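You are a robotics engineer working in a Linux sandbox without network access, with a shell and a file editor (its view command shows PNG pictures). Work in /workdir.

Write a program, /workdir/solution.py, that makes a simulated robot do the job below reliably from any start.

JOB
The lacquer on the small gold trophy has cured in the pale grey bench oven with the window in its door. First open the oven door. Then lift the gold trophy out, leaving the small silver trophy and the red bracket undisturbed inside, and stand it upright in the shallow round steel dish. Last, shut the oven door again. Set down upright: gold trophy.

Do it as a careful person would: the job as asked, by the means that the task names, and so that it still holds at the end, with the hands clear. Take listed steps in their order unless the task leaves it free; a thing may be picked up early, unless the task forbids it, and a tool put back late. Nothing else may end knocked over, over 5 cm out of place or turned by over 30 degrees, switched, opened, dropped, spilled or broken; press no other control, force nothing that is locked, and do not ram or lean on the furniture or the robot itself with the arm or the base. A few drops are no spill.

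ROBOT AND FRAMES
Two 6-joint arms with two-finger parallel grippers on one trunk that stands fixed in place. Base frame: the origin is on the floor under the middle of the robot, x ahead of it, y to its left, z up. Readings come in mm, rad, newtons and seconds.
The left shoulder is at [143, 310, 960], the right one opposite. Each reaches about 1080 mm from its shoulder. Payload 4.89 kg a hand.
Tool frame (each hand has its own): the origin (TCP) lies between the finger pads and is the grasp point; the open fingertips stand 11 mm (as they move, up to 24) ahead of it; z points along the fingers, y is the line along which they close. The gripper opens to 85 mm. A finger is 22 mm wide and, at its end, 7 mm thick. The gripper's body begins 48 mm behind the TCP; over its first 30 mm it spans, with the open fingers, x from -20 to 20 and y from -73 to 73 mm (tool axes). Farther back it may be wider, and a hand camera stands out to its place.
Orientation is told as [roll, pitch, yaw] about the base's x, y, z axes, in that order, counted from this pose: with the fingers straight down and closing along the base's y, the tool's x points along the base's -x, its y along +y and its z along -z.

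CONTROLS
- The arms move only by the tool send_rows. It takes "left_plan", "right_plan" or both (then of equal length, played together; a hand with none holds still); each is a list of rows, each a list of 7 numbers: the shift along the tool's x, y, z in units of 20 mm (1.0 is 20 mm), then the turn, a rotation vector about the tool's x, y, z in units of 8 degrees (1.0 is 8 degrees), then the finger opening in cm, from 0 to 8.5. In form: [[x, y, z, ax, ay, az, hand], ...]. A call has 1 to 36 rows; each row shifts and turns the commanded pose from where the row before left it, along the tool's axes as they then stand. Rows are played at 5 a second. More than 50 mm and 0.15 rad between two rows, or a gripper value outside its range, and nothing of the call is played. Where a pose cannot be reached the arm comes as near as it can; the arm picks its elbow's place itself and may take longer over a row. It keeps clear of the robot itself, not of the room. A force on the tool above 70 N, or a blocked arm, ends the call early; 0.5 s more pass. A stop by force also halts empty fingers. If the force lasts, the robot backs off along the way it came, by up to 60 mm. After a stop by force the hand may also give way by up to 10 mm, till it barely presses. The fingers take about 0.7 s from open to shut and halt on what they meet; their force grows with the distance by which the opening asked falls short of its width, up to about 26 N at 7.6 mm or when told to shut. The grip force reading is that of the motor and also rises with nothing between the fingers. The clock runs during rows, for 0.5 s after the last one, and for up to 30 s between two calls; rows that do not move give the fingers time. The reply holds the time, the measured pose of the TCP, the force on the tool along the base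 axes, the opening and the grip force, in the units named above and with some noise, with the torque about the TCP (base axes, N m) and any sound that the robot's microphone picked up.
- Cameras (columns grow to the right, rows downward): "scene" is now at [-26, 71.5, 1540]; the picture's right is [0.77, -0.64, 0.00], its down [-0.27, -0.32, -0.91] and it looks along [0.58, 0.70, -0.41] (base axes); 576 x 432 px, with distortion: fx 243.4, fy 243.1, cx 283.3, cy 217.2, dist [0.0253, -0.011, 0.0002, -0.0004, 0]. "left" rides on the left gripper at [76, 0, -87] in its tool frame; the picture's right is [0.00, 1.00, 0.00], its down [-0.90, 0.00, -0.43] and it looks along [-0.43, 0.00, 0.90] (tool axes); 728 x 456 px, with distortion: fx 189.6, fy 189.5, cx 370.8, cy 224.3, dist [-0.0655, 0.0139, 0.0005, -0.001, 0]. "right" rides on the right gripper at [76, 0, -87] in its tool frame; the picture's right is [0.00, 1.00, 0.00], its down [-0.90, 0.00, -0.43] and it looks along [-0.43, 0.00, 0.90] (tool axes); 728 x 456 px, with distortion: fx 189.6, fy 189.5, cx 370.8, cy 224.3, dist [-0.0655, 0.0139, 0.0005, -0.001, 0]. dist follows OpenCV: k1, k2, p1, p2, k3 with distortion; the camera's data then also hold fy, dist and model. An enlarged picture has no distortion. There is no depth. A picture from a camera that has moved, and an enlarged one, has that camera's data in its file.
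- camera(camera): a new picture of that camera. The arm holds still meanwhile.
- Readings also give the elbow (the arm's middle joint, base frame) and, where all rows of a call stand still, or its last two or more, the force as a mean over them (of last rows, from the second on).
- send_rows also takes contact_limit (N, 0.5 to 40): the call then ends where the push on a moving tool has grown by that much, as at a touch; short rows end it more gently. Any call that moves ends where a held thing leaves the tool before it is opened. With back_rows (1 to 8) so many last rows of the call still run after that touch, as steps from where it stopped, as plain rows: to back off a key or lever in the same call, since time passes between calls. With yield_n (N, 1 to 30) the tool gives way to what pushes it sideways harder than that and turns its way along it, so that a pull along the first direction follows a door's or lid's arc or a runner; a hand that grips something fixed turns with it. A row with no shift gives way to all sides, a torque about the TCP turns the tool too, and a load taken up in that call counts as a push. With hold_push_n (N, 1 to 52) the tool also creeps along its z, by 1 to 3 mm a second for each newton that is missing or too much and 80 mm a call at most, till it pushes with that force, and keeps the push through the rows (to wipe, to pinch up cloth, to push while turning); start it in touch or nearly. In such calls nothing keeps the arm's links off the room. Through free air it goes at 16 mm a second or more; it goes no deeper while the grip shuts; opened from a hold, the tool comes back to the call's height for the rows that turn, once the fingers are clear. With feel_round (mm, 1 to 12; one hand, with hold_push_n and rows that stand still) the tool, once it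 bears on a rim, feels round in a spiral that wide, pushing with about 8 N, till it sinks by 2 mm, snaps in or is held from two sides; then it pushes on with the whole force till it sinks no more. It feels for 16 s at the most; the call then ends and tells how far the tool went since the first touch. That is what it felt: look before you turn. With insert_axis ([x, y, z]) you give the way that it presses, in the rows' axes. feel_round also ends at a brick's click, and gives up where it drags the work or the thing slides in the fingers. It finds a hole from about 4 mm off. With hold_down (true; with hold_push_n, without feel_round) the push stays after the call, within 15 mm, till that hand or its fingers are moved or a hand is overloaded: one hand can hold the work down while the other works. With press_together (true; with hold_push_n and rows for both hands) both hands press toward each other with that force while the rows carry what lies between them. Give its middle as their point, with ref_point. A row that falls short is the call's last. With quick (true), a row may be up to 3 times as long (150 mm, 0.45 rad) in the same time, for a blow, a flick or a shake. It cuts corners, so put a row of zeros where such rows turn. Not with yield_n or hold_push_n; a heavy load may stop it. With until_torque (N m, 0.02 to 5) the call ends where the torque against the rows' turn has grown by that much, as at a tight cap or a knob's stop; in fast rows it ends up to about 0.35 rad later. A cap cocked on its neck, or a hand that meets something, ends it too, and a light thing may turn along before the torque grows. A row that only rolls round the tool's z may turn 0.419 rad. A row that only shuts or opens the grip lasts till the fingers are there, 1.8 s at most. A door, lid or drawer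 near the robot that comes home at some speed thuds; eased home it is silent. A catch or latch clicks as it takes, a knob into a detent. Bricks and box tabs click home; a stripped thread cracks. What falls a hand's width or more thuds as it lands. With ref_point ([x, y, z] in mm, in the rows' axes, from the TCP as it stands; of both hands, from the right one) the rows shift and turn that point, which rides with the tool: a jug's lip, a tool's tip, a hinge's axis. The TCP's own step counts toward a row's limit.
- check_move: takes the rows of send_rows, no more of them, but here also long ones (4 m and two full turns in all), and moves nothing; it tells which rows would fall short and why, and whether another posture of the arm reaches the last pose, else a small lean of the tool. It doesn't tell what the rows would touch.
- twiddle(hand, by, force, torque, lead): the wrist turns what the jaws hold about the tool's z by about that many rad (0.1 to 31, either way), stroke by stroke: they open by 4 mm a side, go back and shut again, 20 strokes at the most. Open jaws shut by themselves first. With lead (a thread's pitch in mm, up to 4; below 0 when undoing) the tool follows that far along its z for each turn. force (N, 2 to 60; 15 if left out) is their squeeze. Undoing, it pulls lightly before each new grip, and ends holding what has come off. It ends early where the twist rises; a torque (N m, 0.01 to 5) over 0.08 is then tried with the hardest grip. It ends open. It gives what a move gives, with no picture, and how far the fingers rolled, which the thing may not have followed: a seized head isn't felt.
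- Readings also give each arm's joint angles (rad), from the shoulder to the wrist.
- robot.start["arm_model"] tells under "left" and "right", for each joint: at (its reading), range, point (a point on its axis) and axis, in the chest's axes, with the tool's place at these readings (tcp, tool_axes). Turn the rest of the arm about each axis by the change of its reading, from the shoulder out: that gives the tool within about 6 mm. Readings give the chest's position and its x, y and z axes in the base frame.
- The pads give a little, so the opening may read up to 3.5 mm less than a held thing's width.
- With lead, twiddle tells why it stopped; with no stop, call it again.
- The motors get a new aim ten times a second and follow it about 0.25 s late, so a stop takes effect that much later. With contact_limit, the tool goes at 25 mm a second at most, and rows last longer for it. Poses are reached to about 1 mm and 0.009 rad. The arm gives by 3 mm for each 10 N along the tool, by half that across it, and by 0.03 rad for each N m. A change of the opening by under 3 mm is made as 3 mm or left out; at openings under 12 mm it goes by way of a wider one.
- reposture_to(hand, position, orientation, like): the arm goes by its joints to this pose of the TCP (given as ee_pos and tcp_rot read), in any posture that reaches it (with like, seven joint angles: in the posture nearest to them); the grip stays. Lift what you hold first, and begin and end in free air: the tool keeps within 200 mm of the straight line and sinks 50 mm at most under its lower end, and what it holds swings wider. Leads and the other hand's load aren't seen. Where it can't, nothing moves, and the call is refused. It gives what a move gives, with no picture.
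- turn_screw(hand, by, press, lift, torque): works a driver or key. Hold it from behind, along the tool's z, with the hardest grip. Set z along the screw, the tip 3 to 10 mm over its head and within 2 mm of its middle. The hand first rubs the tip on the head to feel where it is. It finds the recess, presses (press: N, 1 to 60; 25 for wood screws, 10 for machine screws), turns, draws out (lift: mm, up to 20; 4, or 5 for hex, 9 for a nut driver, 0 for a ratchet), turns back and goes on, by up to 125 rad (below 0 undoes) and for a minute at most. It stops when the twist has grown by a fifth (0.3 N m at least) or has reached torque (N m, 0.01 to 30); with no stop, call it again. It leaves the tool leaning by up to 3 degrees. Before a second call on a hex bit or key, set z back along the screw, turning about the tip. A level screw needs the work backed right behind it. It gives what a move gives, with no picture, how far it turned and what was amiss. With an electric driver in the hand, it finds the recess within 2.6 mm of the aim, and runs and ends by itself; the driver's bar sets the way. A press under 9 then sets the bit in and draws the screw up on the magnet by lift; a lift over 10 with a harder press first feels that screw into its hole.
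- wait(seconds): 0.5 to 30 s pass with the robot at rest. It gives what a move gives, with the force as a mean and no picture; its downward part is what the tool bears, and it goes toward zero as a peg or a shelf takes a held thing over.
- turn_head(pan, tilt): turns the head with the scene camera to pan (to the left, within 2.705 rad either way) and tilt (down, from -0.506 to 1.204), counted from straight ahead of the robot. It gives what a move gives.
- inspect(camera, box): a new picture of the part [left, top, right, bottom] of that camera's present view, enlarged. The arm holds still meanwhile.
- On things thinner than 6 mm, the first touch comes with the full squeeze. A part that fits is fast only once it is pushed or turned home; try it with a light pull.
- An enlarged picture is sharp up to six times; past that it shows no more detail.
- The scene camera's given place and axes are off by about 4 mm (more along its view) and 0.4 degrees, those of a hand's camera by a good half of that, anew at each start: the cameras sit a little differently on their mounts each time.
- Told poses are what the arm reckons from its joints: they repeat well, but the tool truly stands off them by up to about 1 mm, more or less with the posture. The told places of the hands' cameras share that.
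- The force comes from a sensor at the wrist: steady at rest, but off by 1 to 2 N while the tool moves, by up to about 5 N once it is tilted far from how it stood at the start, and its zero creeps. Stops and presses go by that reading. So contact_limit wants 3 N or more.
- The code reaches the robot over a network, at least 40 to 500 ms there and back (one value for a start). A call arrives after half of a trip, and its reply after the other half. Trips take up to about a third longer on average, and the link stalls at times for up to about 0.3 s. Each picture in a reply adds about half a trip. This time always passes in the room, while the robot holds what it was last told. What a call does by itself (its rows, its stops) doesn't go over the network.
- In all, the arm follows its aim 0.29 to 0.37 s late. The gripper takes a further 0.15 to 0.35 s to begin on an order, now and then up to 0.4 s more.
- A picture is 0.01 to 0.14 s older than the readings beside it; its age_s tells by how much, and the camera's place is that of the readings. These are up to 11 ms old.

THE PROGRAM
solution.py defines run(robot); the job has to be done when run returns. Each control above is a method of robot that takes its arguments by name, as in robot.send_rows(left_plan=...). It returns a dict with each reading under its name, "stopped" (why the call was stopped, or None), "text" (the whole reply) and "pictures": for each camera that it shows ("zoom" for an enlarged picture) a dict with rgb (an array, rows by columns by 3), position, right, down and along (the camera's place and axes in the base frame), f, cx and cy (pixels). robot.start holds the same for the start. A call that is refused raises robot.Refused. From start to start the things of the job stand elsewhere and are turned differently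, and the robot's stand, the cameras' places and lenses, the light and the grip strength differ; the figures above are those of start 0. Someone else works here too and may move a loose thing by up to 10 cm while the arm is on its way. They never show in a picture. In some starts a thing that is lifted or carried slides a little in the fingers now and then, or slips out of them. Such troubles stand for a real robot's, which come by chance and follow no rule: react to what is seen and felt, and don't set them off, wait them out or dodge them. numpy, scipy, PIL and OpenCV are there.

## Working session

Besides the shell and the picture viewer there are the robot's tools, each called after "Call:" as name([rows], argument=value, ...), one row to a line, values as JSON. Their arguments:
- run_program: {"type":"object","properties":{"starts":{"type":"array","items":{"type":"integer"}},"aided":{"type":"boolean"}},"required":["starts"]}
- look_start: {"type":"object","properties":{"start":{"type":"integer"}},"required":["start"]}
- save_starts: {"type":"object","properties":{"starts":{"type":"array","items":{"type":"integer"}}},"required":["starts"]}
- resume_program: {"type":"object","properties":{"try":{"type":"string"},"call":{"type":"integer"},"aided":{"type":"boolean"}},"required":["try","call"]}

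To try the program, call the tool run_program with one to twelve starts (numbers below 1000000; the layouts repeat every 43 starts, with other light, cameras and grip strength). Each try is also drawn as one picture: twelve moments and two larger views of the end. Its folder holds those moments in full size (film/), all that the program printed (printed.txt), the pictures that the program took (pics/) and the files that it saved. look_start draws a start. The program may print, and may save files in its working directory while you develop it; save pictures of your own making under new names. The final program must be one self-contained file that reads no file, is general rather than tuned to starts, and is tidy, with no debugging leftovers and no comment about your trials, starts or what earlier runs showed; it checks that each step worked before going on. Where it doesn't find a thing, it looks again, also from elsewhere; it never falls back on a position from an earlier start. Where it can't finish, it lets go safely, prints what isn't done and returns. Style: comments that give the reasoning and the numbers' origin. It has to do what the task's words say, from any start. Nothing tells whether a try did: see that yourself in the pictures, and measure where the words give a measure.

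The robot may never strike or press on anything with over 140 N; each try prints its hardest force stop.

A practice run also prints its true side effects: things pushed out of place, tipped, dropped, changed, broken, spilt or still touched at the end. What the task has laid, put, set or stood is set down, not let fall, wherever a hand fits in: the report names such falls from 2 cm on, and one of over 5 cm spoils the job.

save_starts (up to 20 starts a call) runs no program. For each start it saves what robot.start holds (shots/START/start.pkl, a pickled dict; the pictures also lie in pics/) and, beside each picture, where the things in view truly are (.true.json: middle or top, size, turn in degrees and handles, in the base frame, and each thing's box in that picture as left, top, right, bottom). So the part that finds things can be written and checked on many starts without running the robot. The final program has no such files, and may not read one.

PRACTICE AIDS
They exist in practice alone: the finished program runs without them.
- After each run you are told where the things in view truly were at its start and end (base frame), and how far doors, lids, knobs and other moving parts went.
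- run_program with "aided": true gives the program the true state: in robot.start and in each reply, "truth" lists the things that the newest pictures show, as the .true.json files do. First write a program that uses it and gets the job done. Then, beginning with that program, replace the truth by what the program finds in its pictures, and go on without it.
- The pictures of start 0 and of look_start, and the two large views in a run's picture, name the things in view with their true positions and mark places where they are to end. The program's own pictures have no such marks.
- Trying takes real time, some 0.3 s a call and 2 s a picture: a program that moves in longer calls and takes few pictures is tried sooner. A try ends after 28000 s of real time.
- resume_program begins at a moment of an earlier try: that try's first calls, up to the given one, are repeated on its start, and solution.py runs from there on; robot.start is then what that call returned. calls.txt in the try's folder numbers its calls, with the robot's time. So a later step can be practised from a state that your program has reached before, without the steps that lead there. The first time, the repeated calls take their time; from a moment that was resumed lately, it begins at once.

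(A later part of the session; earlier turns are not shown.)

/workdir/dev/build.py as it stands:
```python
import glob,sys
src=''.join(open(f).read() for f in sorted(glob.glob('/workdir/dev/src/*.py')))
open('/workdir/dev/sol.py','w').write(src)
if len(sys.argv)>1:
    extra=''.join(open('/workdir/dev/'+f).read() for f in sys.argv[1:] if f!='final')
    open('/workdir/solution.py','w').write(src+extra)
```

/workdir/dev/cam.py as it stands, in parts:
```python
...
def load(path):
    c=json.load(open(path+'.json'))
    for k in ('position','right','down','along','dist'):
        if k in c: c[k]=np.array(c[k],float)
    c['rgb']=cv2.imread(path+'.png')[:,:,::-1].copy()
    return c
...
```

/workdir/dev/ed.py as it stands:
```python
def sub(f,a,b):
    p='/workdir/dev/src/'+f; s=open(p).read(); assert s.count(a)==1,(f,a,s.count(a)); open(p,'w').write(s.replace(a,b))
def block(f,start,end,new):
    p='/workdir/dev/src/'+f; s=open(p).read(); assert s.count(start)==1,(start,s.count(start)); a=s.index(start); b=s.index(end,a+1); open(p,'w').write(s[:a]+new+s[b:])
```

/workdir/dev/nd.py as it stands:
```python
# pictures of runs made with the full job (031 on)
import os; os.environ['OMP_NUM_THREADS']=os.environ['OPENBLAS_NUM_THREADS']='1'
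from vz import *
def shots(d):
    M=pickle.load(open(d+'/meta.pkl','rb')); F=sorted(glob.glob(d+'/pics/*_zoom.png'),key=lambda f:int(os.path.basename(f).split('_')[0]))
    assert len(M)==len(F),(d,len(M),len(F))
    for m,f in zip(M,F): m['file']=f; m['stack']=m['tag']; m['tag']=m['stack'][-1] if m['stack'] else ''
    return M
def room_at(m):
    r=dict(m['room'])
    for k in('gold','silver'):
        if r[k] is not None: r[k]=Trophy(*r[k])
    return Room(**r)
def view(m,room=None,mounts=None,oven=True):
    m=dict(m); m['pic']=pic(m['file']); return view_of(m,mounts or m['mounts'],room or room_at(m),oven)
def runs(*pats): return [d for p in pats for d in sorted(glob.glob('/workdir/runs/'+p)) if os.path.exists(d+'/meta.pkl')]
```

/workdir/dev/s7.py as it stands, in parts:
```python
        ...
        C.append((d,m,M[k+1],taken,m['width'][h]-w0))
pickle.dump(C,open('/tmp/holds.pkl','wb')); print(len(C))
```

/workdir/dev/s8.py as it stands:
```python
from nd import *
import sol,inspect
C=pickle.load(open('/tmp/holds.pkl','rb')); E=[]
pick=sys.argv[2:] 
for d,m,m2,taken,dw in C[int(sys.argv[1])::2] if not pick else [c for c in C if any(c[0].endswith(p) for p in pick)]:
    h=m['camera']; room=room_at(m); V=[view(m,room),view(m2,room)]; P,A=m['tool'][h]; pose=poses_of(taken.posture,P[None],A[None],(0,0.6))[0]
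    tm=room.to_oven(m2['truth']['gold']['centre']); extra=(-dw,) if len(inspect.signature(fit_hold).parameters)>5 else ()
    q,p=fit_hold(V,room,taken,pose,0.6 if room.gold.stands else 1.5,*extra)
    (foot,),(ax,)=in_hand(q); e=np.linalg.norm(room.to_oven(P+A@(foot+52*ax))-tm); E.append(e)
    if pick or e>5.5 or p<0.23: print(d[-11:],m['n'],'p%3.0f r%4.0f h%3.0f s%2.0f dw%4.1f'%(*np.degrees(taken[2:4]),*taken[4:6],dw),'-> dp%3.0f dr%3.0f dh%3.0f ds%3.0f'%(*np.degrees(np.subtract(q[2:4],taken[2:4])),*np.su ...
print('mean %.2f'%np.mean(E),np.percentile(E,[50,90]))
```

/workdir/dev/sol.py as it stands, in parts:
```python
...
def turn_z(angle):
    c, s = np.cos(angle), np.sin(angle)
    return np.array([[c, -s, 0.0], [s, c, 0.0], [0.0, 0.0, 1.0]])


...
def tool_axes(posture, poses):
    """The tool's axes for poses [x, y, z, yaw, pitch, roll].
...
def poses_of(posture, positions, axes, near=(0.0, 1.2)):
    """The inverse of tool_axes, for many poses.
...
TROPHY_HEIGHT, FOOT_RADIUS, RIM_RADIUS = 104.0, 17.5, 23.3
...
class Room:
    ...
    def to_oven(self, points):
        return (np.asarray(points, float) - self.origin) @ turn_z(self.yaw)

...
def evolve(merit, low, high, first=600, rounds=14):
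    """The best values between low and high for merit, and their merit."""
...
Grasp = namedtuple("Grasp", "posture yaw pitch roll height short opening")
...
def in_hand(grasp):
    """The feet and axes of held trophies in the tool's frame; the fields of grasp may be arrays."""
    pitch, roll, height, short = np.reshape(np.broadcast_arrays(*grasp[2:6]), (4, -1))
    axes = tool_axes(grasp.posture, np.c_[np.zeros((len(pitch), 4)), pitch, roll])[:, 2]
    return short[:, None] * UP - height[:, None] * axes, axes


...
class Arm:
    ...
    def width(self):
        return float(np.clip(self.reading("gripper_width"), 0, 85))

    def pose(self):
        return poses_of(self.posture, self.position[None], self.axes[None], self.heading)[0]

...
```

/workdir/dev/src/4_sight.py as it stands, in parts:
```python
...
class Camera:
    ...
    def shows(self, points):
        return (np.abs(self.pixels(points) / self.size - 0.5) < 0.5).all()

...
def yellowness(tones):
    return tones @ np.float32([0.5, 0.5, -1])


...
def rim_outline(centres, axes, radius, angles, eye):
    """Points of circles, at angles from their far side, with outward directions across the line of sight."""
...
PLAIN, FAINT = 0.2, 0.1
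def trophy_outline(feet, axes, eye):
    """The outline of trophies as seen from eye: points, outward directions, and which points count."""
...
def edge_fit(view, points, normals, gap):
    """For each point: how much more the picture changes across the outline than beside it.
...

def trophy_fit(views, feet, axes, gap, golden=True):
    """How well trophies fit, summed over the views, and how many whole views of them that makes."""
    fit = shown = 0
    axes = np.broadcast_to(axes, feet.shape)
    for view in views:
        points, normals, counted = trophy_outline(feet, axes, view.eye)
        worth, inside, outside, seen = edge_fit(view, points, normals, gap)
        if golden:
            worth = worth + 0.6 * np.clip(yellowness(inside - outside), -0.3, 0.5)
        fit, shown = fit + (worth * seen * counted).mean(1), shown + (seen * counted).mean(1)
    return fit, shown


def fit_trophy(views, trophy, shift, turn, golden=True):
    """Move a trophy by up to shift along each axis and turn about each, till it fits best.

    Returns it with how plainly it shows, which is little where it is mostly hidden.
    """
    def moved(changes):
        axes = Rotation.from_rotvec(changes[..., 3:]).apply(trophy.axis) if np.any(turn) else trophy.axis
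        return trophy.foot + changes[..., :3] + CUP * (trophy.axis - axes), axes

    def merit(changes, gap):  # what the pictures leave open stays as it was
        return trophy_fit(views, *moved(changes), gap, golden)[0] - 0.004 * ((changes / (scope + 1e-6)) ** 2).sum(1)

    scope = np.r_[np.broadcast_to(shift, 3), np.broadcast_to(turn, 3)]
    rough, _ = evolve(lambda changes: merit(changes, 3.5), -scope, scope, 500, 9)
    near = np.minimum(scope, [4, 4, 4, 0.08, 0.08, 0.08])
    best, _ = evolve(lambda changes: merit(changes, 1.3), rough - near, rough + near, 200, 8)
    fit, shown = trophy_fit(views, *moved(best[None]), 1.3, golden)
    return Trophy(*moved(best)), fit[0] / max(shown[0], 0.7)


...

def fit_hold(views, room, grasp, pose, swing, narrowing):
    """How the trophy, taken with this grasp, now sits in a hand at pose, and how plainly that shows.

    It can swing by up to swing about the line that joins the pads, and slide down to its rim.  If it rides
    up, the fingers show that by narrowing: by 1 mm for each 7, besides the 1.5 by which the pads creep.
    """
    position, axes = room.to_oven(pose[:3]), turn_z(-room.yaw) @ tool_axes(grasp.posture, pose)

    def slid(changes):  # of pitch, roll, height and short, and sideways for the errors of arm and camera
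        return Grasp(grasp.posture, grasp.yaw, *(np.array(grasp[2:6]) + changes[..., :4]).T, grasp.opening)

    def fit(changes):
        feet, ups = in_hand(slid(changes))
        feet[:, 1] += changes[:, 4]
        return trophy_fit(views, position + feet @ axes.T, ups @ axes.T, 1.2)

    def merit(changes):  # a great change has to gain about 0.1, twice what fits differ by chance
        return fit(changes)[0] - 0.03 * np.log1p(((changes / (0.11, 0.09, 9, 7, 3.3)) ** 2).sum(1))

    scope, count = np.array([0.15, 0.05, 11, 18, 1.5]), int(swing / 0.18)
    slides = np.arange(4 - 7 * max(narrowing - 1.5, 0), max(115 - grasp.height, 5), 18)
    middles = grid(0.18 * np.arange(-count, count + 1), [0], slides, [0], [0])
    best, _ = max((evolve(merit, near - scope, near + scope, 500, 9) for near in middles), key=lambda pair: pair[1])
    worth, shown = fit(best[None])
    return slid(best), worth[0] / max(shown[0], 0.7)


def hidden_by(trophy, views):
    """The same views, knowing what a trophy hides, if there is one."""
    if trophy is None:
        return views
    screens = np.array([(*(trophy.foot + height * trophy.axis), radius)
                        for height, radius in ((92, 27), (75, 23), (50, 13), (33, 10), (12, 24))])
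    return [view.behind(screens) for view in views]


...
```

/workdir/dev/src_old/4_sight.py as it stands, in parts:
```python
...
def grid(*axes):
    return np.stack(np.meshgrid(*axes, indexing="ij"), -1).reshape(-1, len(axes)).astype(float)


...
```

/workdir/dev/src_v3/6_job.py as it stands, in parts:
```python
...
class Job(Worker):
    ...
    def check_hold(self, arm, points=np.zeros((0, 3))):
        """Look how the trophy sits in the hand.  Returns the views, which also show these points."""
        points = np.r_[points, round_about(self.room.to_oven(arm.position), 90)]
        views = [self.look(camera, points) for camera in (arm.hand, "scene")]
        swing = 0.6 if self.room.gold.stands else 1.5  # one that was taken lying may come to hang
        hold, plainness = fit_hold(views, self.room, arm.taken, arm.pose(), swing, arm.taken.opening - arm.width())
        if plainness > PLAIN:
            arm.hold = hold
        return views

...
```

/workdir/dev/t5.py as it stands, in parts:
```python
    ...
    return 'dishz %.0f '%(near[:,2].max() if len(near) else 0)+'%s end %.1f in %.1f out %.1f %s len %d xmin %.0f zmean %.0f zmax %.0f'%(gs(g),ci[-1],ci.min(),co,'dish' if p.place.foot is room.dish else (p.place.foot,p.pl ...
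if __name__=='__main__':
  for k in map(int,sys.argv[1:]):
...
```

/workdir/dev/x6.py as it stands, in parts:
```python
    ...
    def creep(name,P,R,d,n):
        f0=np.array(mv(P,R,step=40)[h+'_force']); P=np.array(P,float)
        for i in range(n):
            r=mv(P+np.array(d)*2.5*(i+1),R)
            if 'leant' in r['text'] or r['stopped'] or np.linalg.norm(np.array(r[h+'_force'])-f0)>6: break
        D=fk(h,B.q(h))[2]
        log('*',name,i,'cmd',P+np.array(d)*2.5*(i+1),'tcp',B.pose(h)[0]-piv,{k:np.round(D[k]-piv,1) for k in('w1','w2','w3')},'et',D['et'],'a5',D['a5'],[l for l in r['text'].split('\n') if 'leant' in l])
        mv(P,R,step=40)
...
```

```bash
cd /workdir/dev; cp src_v3/4_sight.py src/4_sight.py; python3 build.py; cat > u3.py <<'E'
from nd import *
def fh(views, room, grasp, pose, swing, widening, wr, wy, wd):
    narrowing=-widening
    position, axes = room.to_oven(pose[:3]), turn_z(-room.yaw) @ tool_axes(grasp.posture, pose)
    def slid(changes):
        return Grasp(grasp.posture, grasp.yaw, *(np.array(grasp[2:6]) + changes[..., :4]).T, grasp.opening)
    def fit(changes):
        feet, ups = in_hand(slid(changes))
        feet[:, 1] += changes[:, 4]
        feet,ups=position + feet @ axes.T, ups @ axes.T
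        f,s=trophy_fit(views, feet,ups, 1.2)
        if wr:
            v=views[0]; rim=rim_outline(feet+TROPHY_HEIGHT*ups,ups,RIM_RADIUS,np.linspace(0.9,5.4,12),v.eye)
            w,i,o,seen=edge_fit(v,*rim,1.2)
            f=f+wr*((w+wy*np.clip(yellowness(i-o),-0.3,0.5))*seen).mean(1); s=s+wr*seen.mean(1)
        return f,s
    expect=np.array([0,0,min(wd*max(widening-1,0),max(98-grasp.height,0)),0,0]); sc=np.array((0.11, 0.09, 9, 7, 3.3))
    def merit(changes):
        return fit(changes)[0] - 0.03 * np.log1p((((changes-expect) / sc) ** 2).sum(1))
    scope, count = np.array([0.15, 0.05, 11, 18, 1.5]), int(swing / 0.18)
    slides = np.arange(4 - 7 * max(narrowing - 1.5, 0), max(115 - grasp.height, 5), 18)
    middles = grid(0.18 * np.arange(-count, count + 1), [0], slides, [0], [0])
    best, _ = max((evolve(merit, near - scope, near + scope, 500, 9) for near in middles), key=lambda pair: pair[1])
    worth, shown = fit(best[None])
    return slid(best), worth[0] / max(shown[0], 0.7)
if __name__=='__main__':
  C=pickle.load(open('/tmp/holds.pkl','rb')); VAR=eval(sys.argv[2]); E=[]
  seen={}
  for d,m,m2,taken,dw in C[int(sys.argv[1])::2]:
    key=(d,tuple(np.round(taken[2:6],2))); seen[key]=seen.get(key,0)+1
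    if seen[key]>2: continue
    h=m['camera']; room=room_at(m); V=[view(m,room),view(m2,room)]; P,A=m['tool'][h]; pose=poses_of(taken.posture,P[None],A[None],(0,0.6))[0]
    T=m2['truth']['gold']; tm=room.to_oven(T['centre']); row=[]
    for var in VAR:
        q,p=fh(V,room,taken,pose,0.6 if room.gold.stands else 1.5,dw,*var)
        (foot,),(ax,)=in_hand(q); e=np.linalg.norm(room.to_oven(P+A@(foot+52*ax))-tm); tl=abs(np.degrees(np.arccos((A@ax)[2]))-T.get('tilt',0)); row.append((e,tl,p))
    row=np.array(row); E.append(row)
    if row[:,0].max()>7.5 or row[:,2].min()<0.22 or row[:,1].max()>7: print(d[-11:],m['n'],'p%3.0f h%3.0f s%2.0f dw%4.1f'%(np.degrees(taken[2]),*taken[4:6],dw),' | '.join('%2.0f/%2.0f(%.2f)'%tuple(r) for r in row),flush=True)
  E=np.array(E); print(len(E),'mean',E.mean(0).round(2).tolist(),'med',np.median(E,0).round(2).tolist())
E
ulimit -v 1400000; V="[(0,0,0),(0,0,8),(0.3,0,8),(0.3,0.6,8),(0.6,0.3,8)]"; time (python3 u3.py 0 "$V" > /tmp/a.txt & python3 u3.py 1 "$V" > /tmp/b.txt; wait); cat /tmp/a.txt /tmp/b.txt
```

```text
035_start27 117 p 14 h 96 s 2 dw-0.3  6/ 2(0.32) |  2/ 1(0.31) | 10/ 3(0.32) | 10/ 3(0.41) | 10/ 3(0.37)
036_start12 103 p -3 h 96 s15 dw 0.0  8/ 0(0.35) |  8/ 0(0.36) |  5/ 3(0.38) |  5/ 2(0.39) |  5/ 3(0.41)
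038_start18 61 p 33 h 46 s16 dw-0.3  4/ 1(0.37) |  8/ 3(0.36) |  5/ 1(0.33) |  6/ 1(0.39) |  5/ 2(0.37)
046_start41 249 p -0 h 59 s10 dw-6.4 17/ 1(0.28) | 19/ 2(0.28) | 19/ 2(0.28) | 17/ 0(0.28) | 19/ 2(0.28)
048_start23 61 p 25 h 54 s 8 dw 4.9 24/15(0.19) | 57/10(0.16) | 47/12(0.25) | 47/12(0.29) | 57/ 1(0.38)
048_start23 69 p 25 h 54 s 8 dw-6.0 40/12(0.21) | 40/12(0.21) | 10/ 9(0.26) |  9/11(0.34) |  9/11(0.30)
048_start35 126 p 14 h 95 s 2 dw-0.5  7/ 3(0.31) |  7/ 3(0.32) |  7/ 3(0.32) |  5/ 0(0.31) | 15/ 1(0.19)
9_start1035 85 p  7 h 62 s 9 dw 7.3 34/20(0.10) |  6/21(0.19) |  6/20(0.16) |  6/21(0.20) |  5/21(0.20)
9_start1035 95 p  7 h 62 s 9 dw 7.3 39/18(0.12) |  7/21(0.18) |  7/21(0.17) |  6/21(0.19) |  7/21(0.18)
101 mean [[3.48, 2.02, 0.43], [3.17, 2.05, 0.43], [2.82, 1.85, 0.41], [2.84, 1.95, 0.44], [3.17, 1.93, 0.41]] med [[1.64, 1.04, 0.43], [1.6, 1.06, 0.43], [1.57, 1.11, 0.42], [1.87, 1.04, 0.43], [1.86, 1.3, 0.41]]
/032_start4 67 p 23 h 94 s18 dw-3.3  3/10(0.39) |  3/ 9(0.39) |  3/ 4(0.38) |  3/ 4(0.40) |  3/ 4(0.38)
033_start15 60 p-14 h103 s16 dw 0.0  2/ 2(0.21) |  2/ 2(0.21) |  1/ 2(0.26) |  1/ 1(0.31) |  1/ 1(0.36)
/035_start3 144 p  8 h 70 s 8 dw-0.3 11/ 8(0.42) | 11/ 8(0.42) |  2/ 0(0.31) |  2/ 2(0.37) |  2/ 2(0.34)
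038_start14 52 p 17 h 95 s13 dw 0.8  2/ 9(0.39) |  2/ 9(0.39) |  2/ 9(0.37) |  2/ 9(0.38) |  2/ 9(0.36)
048_start10 170 p 14 h 95 s 2 dw 0.0  2/ 1(0.23) |  2/ 1(0.23) |  9/ 2(0.31) |  9/ 2(0.42) |  9/ 2(0.38)
048_start23 64 p 25 h 54 s 8 dw-6.0 40/12(0.21) | 40/12(0.21) | 38/14(0.19) | 10/11(0.34) | 23/ 7(0.30)
048_start23 72 p 25 h 54 s 8 dw-6.0 41/13(0.19) | 41/14(0.20) | 38/12(0.19) | 23/ 2(0.32) | 23/ 2(0.28)
048_start35 129 p 14 h 95 s 2 dw-0.8  1/ 1(0.28) |  2/ 1(0.28) |  1/ 1(0.28) |  0/ 0(0.34) | 21/ 0(0.27)
9_start1035 88 p  7 h 62 s 9 dw 7.3 40/18(0.13) | 16/21(0.12) | 12/20(0.17) | 11/21(0.16) |  4/23(0.20)
100 mean [[3.27, 1.96, 0.43], [2.98, 2.07, 0.43], [2.61, 1.72, 0.41], [2.28, 1.65, 0.44], [2.58, 1.74, 0.42]] med [[1.89, 1.04, 0.43], [1.81, 1.02, 0.43], [1.54, 1.05, 0.42], [1.65, 1.21, 0.43], [1.68, 1.11, 0.4]]
real	7m33.507s
user	14m58.048s
sys	0m0.315s
```

```bash
cd /workdir/dev; cat > e3.py <<'E'
from ed import *
block('4_sight.py','def trophy_fit(views, feet, axes, gap, golden=True):','def fit_trophy(','''def outline_fit(view, points, normals, counted, gap, golden=True):
    """How well outlines of a trophy fit a view, and what share of each can be seen."""
    worth, inside, outside, seen = edge_fit(view, points, normals, gap)
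    worth += 0.6 * golden * np.clip(yellowness(inside - outside), -0.3, 0.5)
    return np.mean([worth * seen * counted, seen * counted], axis=2)


def trophy_fit(views, feet, axes, gap, golden=True):
    """How well trophies fit, summed over the views, and how many whole views of them that makes."""
    axes = np.broadcast_to(axes, feet.shape)
    return sum(outline_fit(view, *trophy_outline(feet, axes, view.eye), gap, golden) for view in views)


''')
block('4_sight.py','def fit_hold(','def hidden_by(','''def fit_hold(views, room, grasp, pose, swing, widening):
    """How the trophy, taken with this grasp, now sits in a hand at pose, and how plainly that shows.

    The first view is that hand's.  The trophy can swing by up to swing about the line that joins the
    pads, and slide along its axis.  The fingers tell of that: on its cone they widen by about 1 mm
    for each 8 that it sinks, give or take 1.5 for the pads' creep.
    """
    position, axes = room.to_oven(pose[:3]), turn_z(-room.yaw) @ tool_axes(grasp.posture, pose)
    to_rim = max(98 - grasp.height, 0)
    likely = np.array([0, 0, np.clip(8 * (widening - 1), 0, to_rim), 0, 0])

    def slid(changes):  # of pitch, roll, height and short, and sideways for the errors of arm and camera
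        return Grasp(grasp.posture, grasp.yaw, *(np.array(grasp[2:6]) + changes[..., :4]).T, grasp.opening)

    def fit(changes):
        feet, ups = in_hand(slid(changes))
        feet[:, 1] += changes[:, 4]
        feet, ups = position + feet @ axes.T, ups @ axes.T
        # Of a trophy held high up the hand's camera sees little but the rim, so the rest of that counts too.
        rim = rim_outline(feet + TROPHY_HEIGHT * ups, ups, RIM_RADIUS, np.linspace(0.9, 5.4, 12), views[0].eye)
        return trophy_fit(views, feet, ups, 1.2) + 0.3 * outline_fit(views[0], *rim, True, 1.2)

    def merit(changes):  # a great surprise has to gain about 0.1, twice what fits differ by chance
        return fit(changes)[0] - 0.03 * np.log1p((((changes - likely) / (0.11, 0.09, 9, 7, 3.3)) ** 2).sum(1))

    scope, count = np.array([0.15, 0.05, 11, 18, 1.5]), int(swing / 0.18)
    slides = np.arange(4 + 8 * min(widening + 1.5, 0), to_rim + 17, 18)
    middles = grid(0.18 * np.arange(-count, count + 1), [0], slides, [0], [0])
    best, _ = max((evolve(merit, near - scope, near + scope, 500, 9) for near in middles), key=lambda pair: pair[1])
    worth, shown = fit(best[None])
    return slid(best), worth[0] / max(shown[0], 0.7)


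''')
sub('6_job.py','''        hold, plainness = fit_hold(views, self.room, arm.taken, arm.pose(), swing, arm.taken.opening - arm.width())
        if plainness > PLAIN:
''','''        widening = arm.width() - arm.taken.opening
        hold, plainness = fit_hold(views, self.room, arm.taken, arm.pose(), swing, widening)
        if plainness > PLAIN or widening > 3:  # once it has surely sunk, even a faint fit is the better guess
''')
E
python3 e3.py; python3 build.py logged.py; sed -i 's/extra=(-dw,)/extra=(dw,)/' s8.py; ulimit -v 1400000; python3 s8.py 0 1035 2>&1 | cut -c1-170; grep -n "trophy_fit(" src/*.py
```

```text
9_start1035 81 p  7 r 179 h 62 s 9 dw 0.0 -> dp -0 dr  0 dh  1 ds  2 err 2 plain 0.38 true mid in tool [-10.  -1.  10.] tilt 88
9_start1035 85 p  7 r 179 h 62 s 9 dw 7.3 -> dp -2 dr -2 dh 35 ds -4 err 5 plain 0.19 true mid in tool [-45.   1.   4.] tilt 24
9_start1035 88 p  7 r 179 h 62 s 9 dw 7.3 -> dp  5 dr  2 dh 34 ds -2 err 12 plain 0.17 true mid in tool [-45.   0.   4.] tilt 25
9_start1035 95 p  7 r 179 h 62 s 9 dw 7.3 -> dp -2 dr -3 dh 33 ds -3 err 7 plain 0.19 true mid in tool [-45.   0.   3.] tilt 25
9_start1035 97 p  7 r 179 h 62 s 9 dw 7.3 -> dp -3 dr -3 dh 33 ds -3 err 7 plain 0.18 true mid in tool [-45.   0.   3.] tilt 25
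9_start1035 104 p  7 r 179 h 62 s 9 dw 7.3 -> dp -3 dr -2 dh 32 ds -3 err 7 plain 0.16 true mid in tool [-46.   1.   3.] tilt 25
9_start1035 106 p  7 r 179 h 62 s 9 dw 7.3 -> dp -3 dr -2 dh 32 ds -2 err 7 plain 0.15 true mid in tool [-46.   1.   3.] tilt 25
9_start1035 117 p  7 r 179 h 62 s 9 dw 7.3 -> dp -1 dr -2 dh 34 ds -4 err 7 plain 0.18 true mid in tool [-45.   0.   4.] tilt 25
9_start1035 172 p 74 r   1 h 65 s 7 dw 0.0 -> dp -1 dr  0 dh  2 ds -2 err 1 plain 0.40 true mid in tool [ 4. -0. 19.] tilt 87
9_start1035 176 p 74 r   1 h 65 s 7 dw 0.0 -> dp -3 dr -0 dh -2 ds  3 err 1 plain 0.36 true mid in tool [ 3. -0. 20.] tilt 15
9_start1035 179 p 74 r   1 h 65 s 7 dw 0.0 -> dp  0 dr -2 dh -0 ds -1 err 1 plain 0.38 true mid in tool [ 3.  1. 20.] tilt 1
mean 5.08 [6.61 6.89]
src/4_sight.py:322:def trophy_fit(views, feet, axes, gap, golden=True):
src/4_sight.py:338:        return trophy_fit(views, *moved(changes), gap, golden)[0] - 0.004 * ((changes / (scope + 1e-6)) ** 2).sum(1)
src/4_sight.py:344:    fit, shown = trophy_fit(views, *moved(best[None]), 1.3, golden)
src/4_sight.py:350:    _, (shown,) = trophy_fit(views, trophy.foot[None], trophy.axis[None], 1.3)
src/4_sight.py:374:        return trophy_fit(views, feet, ups, 1.2) + 0.3 * outline_fit(views[0], *rim, True, 1.2)
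src/4_sight.py:423:        fit, _ = trophy_fit(views, feet, axes, 0.6 * step, golden)
src/4_sight.py:493:        golden = golden_look(views, feet, axes)[0] / max(trophy_fit(views, feet, axes, 1.3)[1][0], 0.7)
```

```bash
cd /workdir; python3 dev/build.py logged.py; python3 -c "import ast;ast.parse(open('solution.py').read())"
```

```text
(no output)
```

Call:
run_program(starts=[1042,1043,1044,1045,1046,1047,1048,1049,1050,1051,1052], aided=true)

```text
start 1042: the program ran to its end; ended at 624 s after 215 calls; force stops 5, the hardest at 77 N; side effects: trophy tipped; trophy was let fall 4 cm into its place; picture: runs/050_start1042/film.png
truly, at the start (base frame, mm): curing oven door middle [765.0, 30.0, 1074.0], turned to 0.0 degrees (shut 0.0, open 110.0); trophy middle [983.0, -85.0, 1048.0], turned 68.0 degrees; steel parts dish middle [653.0, -272.0, 913.0], turned 133.0 degrees; trophy middle [886.0, -49.0, 1048.0], turned -92.0 degrees; powdered bracket middle [906.0, 59.0, 1018.0], turned 37.0 degrees
truly, at the end (base frame, mm): curing oven door middle [744.0, 30.0, 1074.0], turned to 6.6 degrees (shut 0.0, open 110.0); trophy middle [760.0, -133.0, 952.0], turned 90.0 degrees; steel parts dish middle [653.0, -272.0, 913.0], turned 133.0 degrees; trophy middle [895.0, -85.0, 1048.0], turned -64.0 degrees; powdered bracket middle [906.0, 59.0, 1018.0], turned 37.0 degrees; curing oven heat dial middle [768.0, -225.0, 1100.0], turned to 0.0 degrees (shut 0.0, open 90.0)
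truly, parts that move: curing oven door turns from 0 (shut) to 110 (open) degrees: 0 at the start, 0 to 108.8 on the way, 6.6 at the end; curing oven heat dial turns from 0 (shut) to 90 (open) degrees: 0 at the start, 0 to 0 on the way, 0 at the end; curing oven start button slides from 0 (shut) to 5 (open) mm: -0 at the start, -0 to -0 on the way, -0 at the end; curing oven stop button slides from 0 (shut) to 5 (open) mm: -0 at the start, -0 to -0 on the way, -0 at the end; curing oven fan turns from 0 (shut) to 360 (open) degrees: 0 at the start, 0 to 0 on the way, 0 at the end; dome nuts drawer slides from 0 (shut) to 115 (open) mm: 0 at the start, 0 to 0 on the way, 0 at the end; wing nuts drawer slides from 0 (shut) to 115 (open) mm: -0 at the start, -0 to -0 on the way, -0 at the end; axle nuts drawer slides from 0 (shut) to 115 (open) mm: 0 at the start, 0 to 0 on the way, 0 at the end
Looking again: the right arm was stopped again and again.
NOT DONE: standing the gold trophy in the dish, because the gold trophy is neither in the oven nor on the bench.
NOT DONE: shutting the door, because the door did not shut.

start 1043: the program ran to its end; ended at 462 s after 152 calls; force stops 0; side effects: none; picture: runs/050_start1043/film.png
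truly, at the start (base frame, mm): curing oven door middle [865.0, -20.0, 1074.0], turned to 0.0 degrees (shut 0.0, open 110.0); trophy middle [960.0, 18.0, 1048.0], turned 40.0 degrees; steel parts dish middle [828.0, -549.0, 913.0], turned 88.0 degrees; trophy middle [1036.0, -102.0, 1048.0], turned -63.0 degrees; powdered bracket middle [1095.0, -13.0, 1018.0], turned -3.0 degrees; curing oven heat dial middle [868.0, -275.0, 1100.0], turned to 0.0 degrees (shut 0.0, open 90.0)
truly, at the end (base frame, mm): curing oven door middle [865.0, -20.0, 1074.0], turned to 0.0 degrees (shut 0.0, open 110.0); trophy middle [825.0, -546.0, 956.0], turned 0.0 degrees; steel parts dish middle [828.0, -549.0, 913.0], turned 88.0 degrees; trophy middle [1036.0, -102.0, 1048.0], turned -63.0 degrees; powdered bracket middle [1095.0, -13.0, 1018.0], turned -3.0 degrees
truly, parts that move: curing oven door turns from 0 (shut) to 110 (open) degrees: 0 at the start, 0 to 108.6 on the way, 0 at the end; curing oven heat dial turns from 0 (shut) to 90 (open) degrees: 0 at the start, 0 to 0 on the way, 0 at the end; curing oven start button slides from 0 (shut) to 5 (open) mm: -0 at the start, -0 to -0 on the way, -0 at the end; curing oven stop button slides from 0 (shut) to 5 (open) mm: -0 at the start, -0 to -0 on the way, -0 at the end; curing oven fan turns from 0 (shut) to 360 (open) degrees: 0 at the start, 0 to 0 on the way, 0 at the end; paint shaker start button slides from 0 (shut) to 5 (open) mm: -0 at the start, -0 to -0 on the way, -0 at the end; paint shaker stop button slides from 0 (shut) to 5 (open) mm: -0 at the start, -0 to -0 on the way, -0 at the end; shaker cradle slides from -15 (shut) to 15 (open) mm: -0 at the start, -0 to -0 on the way, -0 at the end
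Looking again: the gold trophy slipped out of the fingers.
Done: the gold trophy stands in the dish and the oven is shut.

start 1044: the program ran to its end; ended at 276 s after 91 calls; force stops 0; side effects: none; picture: runs/050_start1044/film.png
truly, at the start (base frame, mm): curing oven door middle [715.0, 29.0, 1074.0], turned to 0.0 degrees (shut 0.0, open 110.0); trophy middle [782.0, 146.0, 1048.0], turned 137.0 degrees; steel parts dish middle [809.0, -377.0, 913.0], turned 28.0 degrees; trophy middle [874.0, -81.0, 1048.0], turned 37.0 degrees; powdered bracket middle [826.0, 55.0, 1018.0], turned -11.0 degrees; curing oven heat dial middle [718.0, -225.0, 1100.0], turned to 0.0 degrees (shut 0.0, open 90.0)
truly, at the end (base frame, mm): curing oven door middle [715.0, 29.0, 1074.0], turned to -0.0 degrees (shut 0.0, open 110.0); trophy middle [811.0, -378.0, 956.0], turned 96.0 degrees; steel parts dish middle [809.0, -377.0, 913.0], turned 28.0 degrees; trophy middle [874.0, -81.0, 1048.0], turned 37.0 degrees; powdered bracket middle [826.0, 55.0, 1018.0], turned -11.0 degrees; curing oven heat dial middle [718.0, -225.0, 1100.0], turned to 0.0 degrees (shut 0.0, open 90.0)
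truly, parts that move: curing oven door turns from 0 (shut) to 110 (open) degrees: 0 at the start, 0 to 108.6 on the way, -0 at the end; curing oven heat dial turns from 0 (shut) to 90 (open) degrees: 0 at the start, 0 to 0 on the way, 0 at the end; curing oven start button slides from 0 (shut) to 5 (open) mm: -0 at the start, -0 to -0 on the way, -0 at the end; curing oven stop button slides from 0 (shut) to 5 (open) mm: -0 at the start, -0 to -0 on the way, -0 at the end; curing oven fan turns from 0 (shut) to 360 (open) degrees: 0 at the start, 0 to 0 on the way, 0 at the end; paint shaker start button slides from 0 (shut) to 5 (open) mm: -0 at the start, -0 to -0 on the way, -0 at the end; paint shaker stop button slides from 0 (shut) to 5 (open) mm: -0 at the start, -0 to -0 on the way, -0 at the end; shaker cradle slides from -15 (shut) to 15 (open) mm: -0 at the start, -0 to -0 on the way, -0 at the end
Done: the gold trophy stands in the dish and the oven is shut.

start 1045: the program ran to its end; ended at 248 s after 78 calls; force stops 0; side effects: none; picture: runs/050_start1045/film.png
truly, at the start (base frame, mm): curing oven door middle [865.0, 279.0, 1074.0], turned to 0.0 degrees (shut 0.0, open 110.0); trophy middle [1020.0, 223.0, 1048.0], turned 16.0 degrees; steel parts dish middle [753.0, -117.0, 913.0], turned -20.0 degrees; trophy middle [936.0, 299.0, 1048.0], turned -58.0 degrees; powdered bracket middle [1075.0, 374.0, 1018.0], turned 110.0 degrees
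truly, at the end (base frame, mm): curing oven door middle [865.0, 279.0, 1074.0], turned to 0.0 degrees (shut 0.0, open 110.0); trophy middle [759.0, -120.0, 956.0], turned 19.0 degrees; steel parts dish middle [753.0, -117.0, 913.0], turned -20.0 degrees; trophy middle [936.0, 299.0, 1048.0], turned -58.0 degrees; powdered bracket middle [1075.0, 374.0, 1018.0], turned 110.0 degrees
truly, parts that move: curing oven door turns from 0 (shut) to 110 (open) degrees: 0 at the start, 0 to 108.5 on the way, 0 at the end; curing oven heat dial turns from 0 (shut) to 90 (open) degrees: 0 at the start, 0 to 0 on the way, 0 at the end; curing oven start button slides from 0 (shut) to 5 (open) mm: -0 at the start, -0 to -0 on the way, -0 at the end; curing oven stop button slides from 0 (shut) to 5 (open) mm: -0 at the start, -0 to -0 on the way, -0 at the end; curing oven fan turns from 0 (shut) to 360 (open) degrees: 0 at the start, 0 to 0 on the way, 0 at the end; wing nuts drawer slides from 0 (shut) to 115 (open) mm: -0 at the start, -0 to -0 on the way, -0 at the end; dome nuts drawer slides from 0 (shut) to 115 (open) mm: 0 at the start, 0 to 0 on the way, 0 at the end; paint shaker start button slides from 0 (shut) to 5 (open) mm: -0 at the start, -0 to -0 on the way, -0 at the end
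Done: the gold trophy stands in the dish and the oven is shut.

start 1046: the program ran to its end; ended at 246 s after 85 calls; force stops 0; side effects: none; picture: runs/050_start1046/film.png
truly, at the start (base frame, mm): curing oven door middle [765.0, 80.0, 1074.0], turned to 0.0 degrees (shut 0.0, open 110.0); trophy middle [957.0, 122.0, 1048.0], turned 0.0 degrees; steel parts dish middle [831.0, -326.0, 913.0], turned 63.0 degrees; trophy middle [897.0, -30.0, 1048.0], turned -143.0 degrees; powdered bracket middle [875.0, 108.0, 1018.0], turned 76.0 degrees; curing oven heat dial middle [768.0, -175.0, 1100.0], turned to 0.0 degrees (shut 0.0, open 90.0)
truly, at the end (base frame, mm): curing oven door middle [765.0, 80.0, 1074.0], turned to -0.0 degrees (shut 0.0, open 110.0); trophy middle [831.0, -326.0, 956.0], turned 45.0 degrees; steel parts dish middle [831.0, -326.0, 913.0], turned 63.0 degrees; trophy middle [897.0, -30.0, 1048.0], turned -143.0 degrees; powdered bracket middle [875.0, 108.0, 1018.0], turned 76.0 degrees; curing oven heat dial middle [768.0, -175.0, 1100.0], turned to 0.0 degrees (shut 0.0, open 90.0)
truly, parts that move: curing oven door turns from 0 (shut) to 110 (open) degrees: 0 at the start, 0 to 109.5 on the way, -0 at the end; curing oven heat dial turns from 0 (shut) to 90 (open) degrees: 0 at the start, 0 to 0 on the way, 0 at the end; curing oven start button slides from 0 (shut) to 5 (open) mm: -0 at the start, -0 to -0 on the way, -0 at the end; curing oven stop button slides from 0 (shut) to 5 (open) mm: -0 at the start, -0 to -0 on the way, -0 at the end; curing oven fan turns from 0 (shut) to 360 (open) degrees: 0 at the start, 0 to 0 on the way, 0 at the end; wing nuts drawer slides from 0 (shut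) to 115 (open) mm: 0 at the start, 0 to 0 on the way, 0 at the end; axle nuts drawer slides from 0 (shut) to 115 (open) mm: 0 at the start, 0 to 0 on the way, 0 at the end; dome nuts drawer slides from 0 (shut) to 115 (open) mm: 0 at the start, 0 to 0 on the way, 0 at the end
Done: the gold trophy stands in the dish and the oven is shut.

start 1047: the program ran to its end; ended at 450 s after 159 calls; force stops 0; side effects: none; picture: runs/050_start1047/film.png
truly, at the start (base frame, mm): curing oven door middle [765.0, -20.0, 1074.0], turned to 0.0 degrees (shut 0.0, open 110.0); trophy middle [1006.0, 89.0, 1048.0], turned -70.0 degrees; steel parts dish middle [715.0, -335.0, 913.0], turned 113.0 degrees; trophy middle [856.0, -85.0, 1048.0], turned 153.0 degrees; powdered bracket middle [975.0, -121.0, 1018.0], turned 135.0 degrees
truly, at the end (base frame, mm): curing oven door middle [765.0, -20.0, 1074.0], turned to -0.0 degrees (shut 0.0, open 110.0); trophy middle [712.0, -335.0, 956.0], turned -89.0 degrees; steel parts dish middle [715.0, -335.0, 913.0], turned 113.0 degrees; trophy middle [856.0, -85.0, 1048.0], turned 153.0 degrees; powdered bracket middle [975.0, -121.0, 1018.0], turned 135.0 degrees; curing oven heat dial middle [768.0, -275.0, 1100.0], turned to 0.0 degrees (shut 0.0, open 90.0)
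truly, parts that move: curing oven door turns from 0 (shut) to 110 (open) degrees: 0 at the start, 0 to 108.9 on the way, -0 at the end; curing oven heat dial turns from 0 (shut) to 90 (open) degrees: 0 at the start, 0 to 0 on the way, 0 at the end; curing oven start button slides from 0 (shut) to 5 (open) mm: -0 at the start, -0 to -0 on the way, -0 at the end; curing oven stop button slides from 0 (shut) to 5 (open) mm: -0 at the start, -0 to -0 on the way, -0 at the end; curing oven fan turns from 0 (shut) to 360 (open) degrees: 0 at the start, 0 to 0 on the way, 0 at the end; axle nuts drawer slides from 0 (shut) to 115 (open) mm: 0 at the start, 0 to 0 on the way, 0 at the end; wing nuts drawer slides from 0 (shut) to 115 (open) mm: 0 at the start, 0 to 0 on the way, 0 at the end; dome nuts drawer slides from 0 (shut) to 115 (open) mm: 0 at the start, 0 to 0 on the way, 0 at the end
Looking again: the gold trophy is no longer where it was.
Done: the gold trophy stands in the dish and the oven is shut.

start 1048: the program ran to its end; ended at 248 s after 85 calls; force stops 0; side effects: none; picture: runs/050_start1048/film.png
truly, at the start (base frame, mm): curing oven door middle [815.0, -21.0, 1074.0], turned to 0.0 degrees (shut 0.0, open 110.0); trophy middle [871.0, 107.0, 1048.0], turned -160.0 degrees; steel parts dish middle [706.0, -383.0, 913.0], turned 66.0 degrees; trophy middle [943.0, -85.0, 1048.0], turned 97.0 degrees; powdered bracket middle [1031.0, 22.0, 1018.0], turned -4.0 degrees; curing oven heat dial middle [818.0, -275.0, 1100.0], turned to 0.0 degrees (shut 0.0, open 90.0); curing oven stop button middle [821.0, -300.0, 960.0], slid to -0.0 (shut 0.0, open 5.0); curing oven start button middle [821.0, -250.0, 960.0],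 slid to -0.0 (shut 0.0, open 5.0)
truly, at the end (base frame, mm): curing oven door middle [815.0, -21.0, 1074.0], turned to 0.0 degrees (shut 0.0, open 110.0); trophy middle [701.0, -380.0, 956.0], turned 157.0 degrees; steel parts dish middle [706.0, -383.0, 913.0], turned 66.0 degrees; trophy middle [943.0, -85.0, 1048.0], turned 97.0 degrees; powdered bracket middle [1031.0, 22.0, 1018.0], turned -4.0 degrees
truly, parts that move: curing oven door turns from 0 (shut) to 110 (open) degrees: 0 at the start, 0 to 109.5 on the way, 0 at the end; curing oven heat dial turns from 0 (shut) to 90 (open) degrees: 0 at the start, 0 to 0 on the way, 0 at the end; curing oven stop button slides from 0 (shut) to 5 (open) mm: -0 at the start, -0 to -0 on the way, -0 at the end; curing oven start button slides from 0 (shut) to 5 (open) mm: -0 at the start, -0 to -0 on the way, -0 at the end; curing oven fan turns from 0 (shut) to 360 (open) degrees: 0 at the start, 0 to 0 on the way, 0 at the end; paint shaker start button slides from 0 (shut) to 5 (open) mm: -0 at the start, -0 to -0 on the way, -0 at the end; paint shaker stop button slides from 0 (shut) to 5 (open) mm: -0 at the start, -0 to -0 on the way, -0 at the end
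Done: the gold trophy stands in the dish and the oven is shut.

start 1049: the program ran to its end; ended at 228 s after 77 calls; force stops 0; side effects: none; picture: runs/050_start1049/film.png
truly, at the start (base frame, mm): curing oven door middle [765.0, 179.0, 1074.0], turned to 0.0 degrees (shut 0.0, open 110.0); trophy middle [892.0, 178.0, 1048.0], turned -177.0 degrees; steel parts dish middle [721.0, -339.0, 913.0], turned 117.0 degrees; trophy middle [993.0, 105.0, 1048.0], turned 103.0 degrees; powdered bracket middle [947.0, 252.0, 1018.0], turned -7.0 degrees
truly, at the end (base frame, mm): curing oven door middle [765.0, 179.0, 1074.0], turned to -0.0 degrees (shut 0.0, open 110.0); trophy middle [718.0, -338.0, 956.0], turned 162.0 degrees; steel parts dish middle [721.0, -339.0, 913.0], turned 117.0 degrees; trophy middle [993.0, 105.0, 1048.0], turned 103.0 degrees; powdered bracket middle [947.0, 252.0, 1018.0], turned -7.0 degrees
truly, parts that move: curing oven door turns from 0 (shut) to 110 (open) degrees: 0 at the start, 0 to 108.9 on the way, -0 at the end; curing oven heat dial turns from 0 (shut) to 90 (open) degrees: 0 at the start, 0 to 0 on the way, 0 at the end; curing oven start button slides from 0 (shut) to 5 (open) mm: -0 at the start, -0 to -0 on the way, -0 at the end; curing oven stop button slides from 0 (shut) to 5 (open) mm: -0 at the start, -0 to -0 on the way, -0 at the end; curing oven fan turns from 0 (shut) to 360 (open) degrees: 0 at the start, 0 to 0 on the way, 0 at the end; wing nuts drawer slides from 0 (shut) to 115 (open) mm: -0 at the start, -0 to -0 on the way, -0 at the end; paint shaker start button slides from 0 (shut) to 5 (open) mm: -0 at the start, -0 to -0 on the way, -0 at the end; paint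 shaker stop button slides from 0 (shut) to 5 (open) mm: -0 at the start, -0 to -0 on the way, -0 at the end
Done: the gold trophy stands in the dish and the oven is shut.

start 1050: the program ran to its end; ended at 258 s after 81 calls; force stops 0; side effects: none; picture: runs/050_start1050/film.png
truly, at the start (base frame, mm): curing oven door middle [815.0, -71.0, 1074.0], turned to 0.0 degrees (shut 0.0, open 110.0); trophy middle [922.0, -192.0, 1048.0], turned 149.0 degrees; steel parts dish middle [717.0, -355.0, 913.0], turned 118.0 degrees; trophy middle [884.0, -11.0, 1048.0], turned 57.0 degrees; powdered bracket middle [989.0, -72.0, 1018.0], turned -93.0 degrees
truly, at the end (base frame, mm): curing oven door middle [815.0, -71.0, 1074.0], turned to -0.0 degrees (shut 0.0, open 110.0); trophy middle [717.0, -355.0, 956.0], turned 148.0 degrees; steel parts dish middle [717.0, -355.0, 913.0], turned 118.0 degrees; trophy middle [884.0, -11.0, 1048.0], turned 57.0 degrees; powdered bracket middle [989.0, -72.0, 1018.0], turned -93.0 degrees
truly, parts that move: curing oven door turns from 0 (shut) to 110 (open) degrees: 0 at the start, 0 to 108.7 on the way, -0 at the end; curing oven heat dial turns from 0 (shut) to 90 (open) degrees: 0 at the start, 0 to 0 on the way, 0 at the end; curing oven start button slides from 0 (shut) to 5 (open) mm: -0 at the start, -0 to -0 on the way, -0 at the end; curing oven stop button slides from 0 (shut) to 5 (open) mm: -0 at the start, -0 to -0 on the way, -0 at the end; curing oven fan turns from 0 (shut) to 360 (open) degrees: 0 at the start, 0 to 0 on the way, 0 at the end; paint shaker start button slides from 0 (shut) to 5 (open) mm: -0 at the start, -0 to -0 on the way, -0 at the end; paint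 shaker stop button slides from 0 (shut) to 5 (open) mm: -0 at the start, -0 to -0 on the way, -0 at the end
Done: the gold trophy stands in the dish and the oven is shut.

start 1051: the program ran to its end; ended at 512 s after 129 calls; force stops 0; side effects: trophy tipped; picture: runs/050_start1051/film.png
truly, at the start (base frame, mm): curing oven door middle [815.0, -21.0, 1074.0], turned to 0.0 degrees (shut 0.0, open 110.0); trophy middle [1027.0, -92.0, 1048.0], turned 123.0 degrees; steel parts dish middle [763.0, -591.0, 913.0], turned -64.0 degrees; trophy middle [914.0, -12.0, 1048.0], turned 112.0 degrees; powdered bracket middle [899.0, 84.0, 1018.0], turned 50.0 degrees; curing oven heat dial middle [818.0, -275.0, 1100.0], turned to 0.0 degrees (shut 0.0, open 90.0); curing oven stop button middle [821.0, -300.0, 960.0], slid to -0.0 (shut 0.0, open 5.0); curing oven start button middle [821.0, -250.0, 960.0], slid to -0.0 (shut 0.0, open 5.0)
truly, at the end (base frame, mm): curing oven door middle [815.0, -21.0, 1074.0], turned to 0.0 degrees (shut 0.0, open 110.0); trophy middle [1092.0, -65.0, 1015.0], turned 135.0 degrees; steel parts dish middle [763.0, -591.0, 913.0], turned -64.0 degrees; trophy middle [914.0, -12.0, 1048.0], turned 112.0 degrees; powdered bracket middle [899.0, 84.0, 1018.0], turned 50.0 degrees
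truly, parts that move: curing oven door turns from 0 (shut) to 110 (open) degrees: 0 at the start, 0 to 109.2 on the way, 0 at the end; curing oven heat dial turns from 0 (shut) to 90 (open) degrees: 0 at the start, 0 to 0 on the way, 0 at the end; curing oven stop button slides from 0 (shut) to 5 (open) mm: -0 at the start, -0 to -0 on the way, -0 at the end; curing oven start button slides from 0 (shut) to 5 (open) mm: -0 at the start, -0 to -0 on the way, -0 at the end; curing oven fan turns from 0 (shut) to 360 (open) degrees: 0 at the start, 0 to 0 on the way, 0 at the end; wing nuts drawer slides from 0 (shut) to 115 (open) mm: -0 at the start, -0 to -0 on the way, -0 at the end; axle nuts drawer slides from 0 (shut) to 115 (open) mm: 0 at the start, 0 to 0 on the way, 0 at the end; dome nuts drawer slides from 0 (shut) to 115 (open) mm: 0 at the start, 0 to 0 on the way, 0 at the end
Looking again: the gold trophy slipped out of the fingers.
Looking again: no hand can reach the gold trophy without disturbing something.
NOT DONE: standing the gold trophy in the dish, because no hand can reach the gold trophy without disturbing something.

start 1052: the program ran to its end; ended at 388 s after 138 calls; force stops 0; side effects: none; picture: runs/050_start1052/film.png
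truly, at the start (base frame, mm): curing oven door middle [815.0, 30.0, 1074.0], turned to 0.0 degrees (shut 0.0, open 110.0); trophy middle [1057.0, 52.0, 1048.0], turned 130.0 degrees; steel parts dish middle [702.0, -234.0, 913.0], turned 61.0 degrees; trophy middle [1038.0, -67.0, 1048.0], turned -62.0 degrees; powdered bracket middle [939.0, 113.0, 1018.0], turned -75.0 degrees
truly, at the end (base frame, mm): curing oven door middle [815.0, 30.0, 1074.0], turned to -0.0 degrees (shut 0.0, open 110.0); trophy middle [699.0, -232.0, 956.0], turned 90.0 degrees; steel parts dish middle [702.0, -234.0, 913.0], turned 61.0 degrees; trophy middle [1038.0, -67.0, 1048.0], turned -62.0 degrees; powdered bracket middle [939.0, 113.0, 1018.0], turned -75.0 degrees
truly, parts that move: curing oven door turns from 0 (shut) to 110 (open) degrees: 0 at the start, 0 to 108.8 on the way, -0 at the end; curing oven heat dial turns from 0 (shut) to 90 (open) degrees: 0 at the start, 0 to 0 on the way, 0 at the end; curing oven start button slides from 0 (shut) to 5 (open) mm: -0 at the start, -0 to -0 on the way, -0 at the end; curing oven stop button slides from 0 (shut) to 5 (open) mm: -0 at the start, -0 to -0 on the way, -0 at the end; curing oven fan turns from 0 (shut) to 360 (open) degrees: 0 at the start, 0 to 0 on the way, 0 at the end; wing nuts drawer slides from 0 (shut) to 115 (open) mm: 0 at the start, 0 to 0 on the way, 0 at the end; axle nuts drawer slides from 0 (shut) to 115 (open) mm: 0 at the start, 0 to 0 on the way, 0 at the end; dome nuts drawer slides from 0 (shut) to 115 (open) mm: 0 at the start, 0 to 0 on the way, 0 at the end
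Done: the gold trophy stands in the dish and the oven is shut.
```

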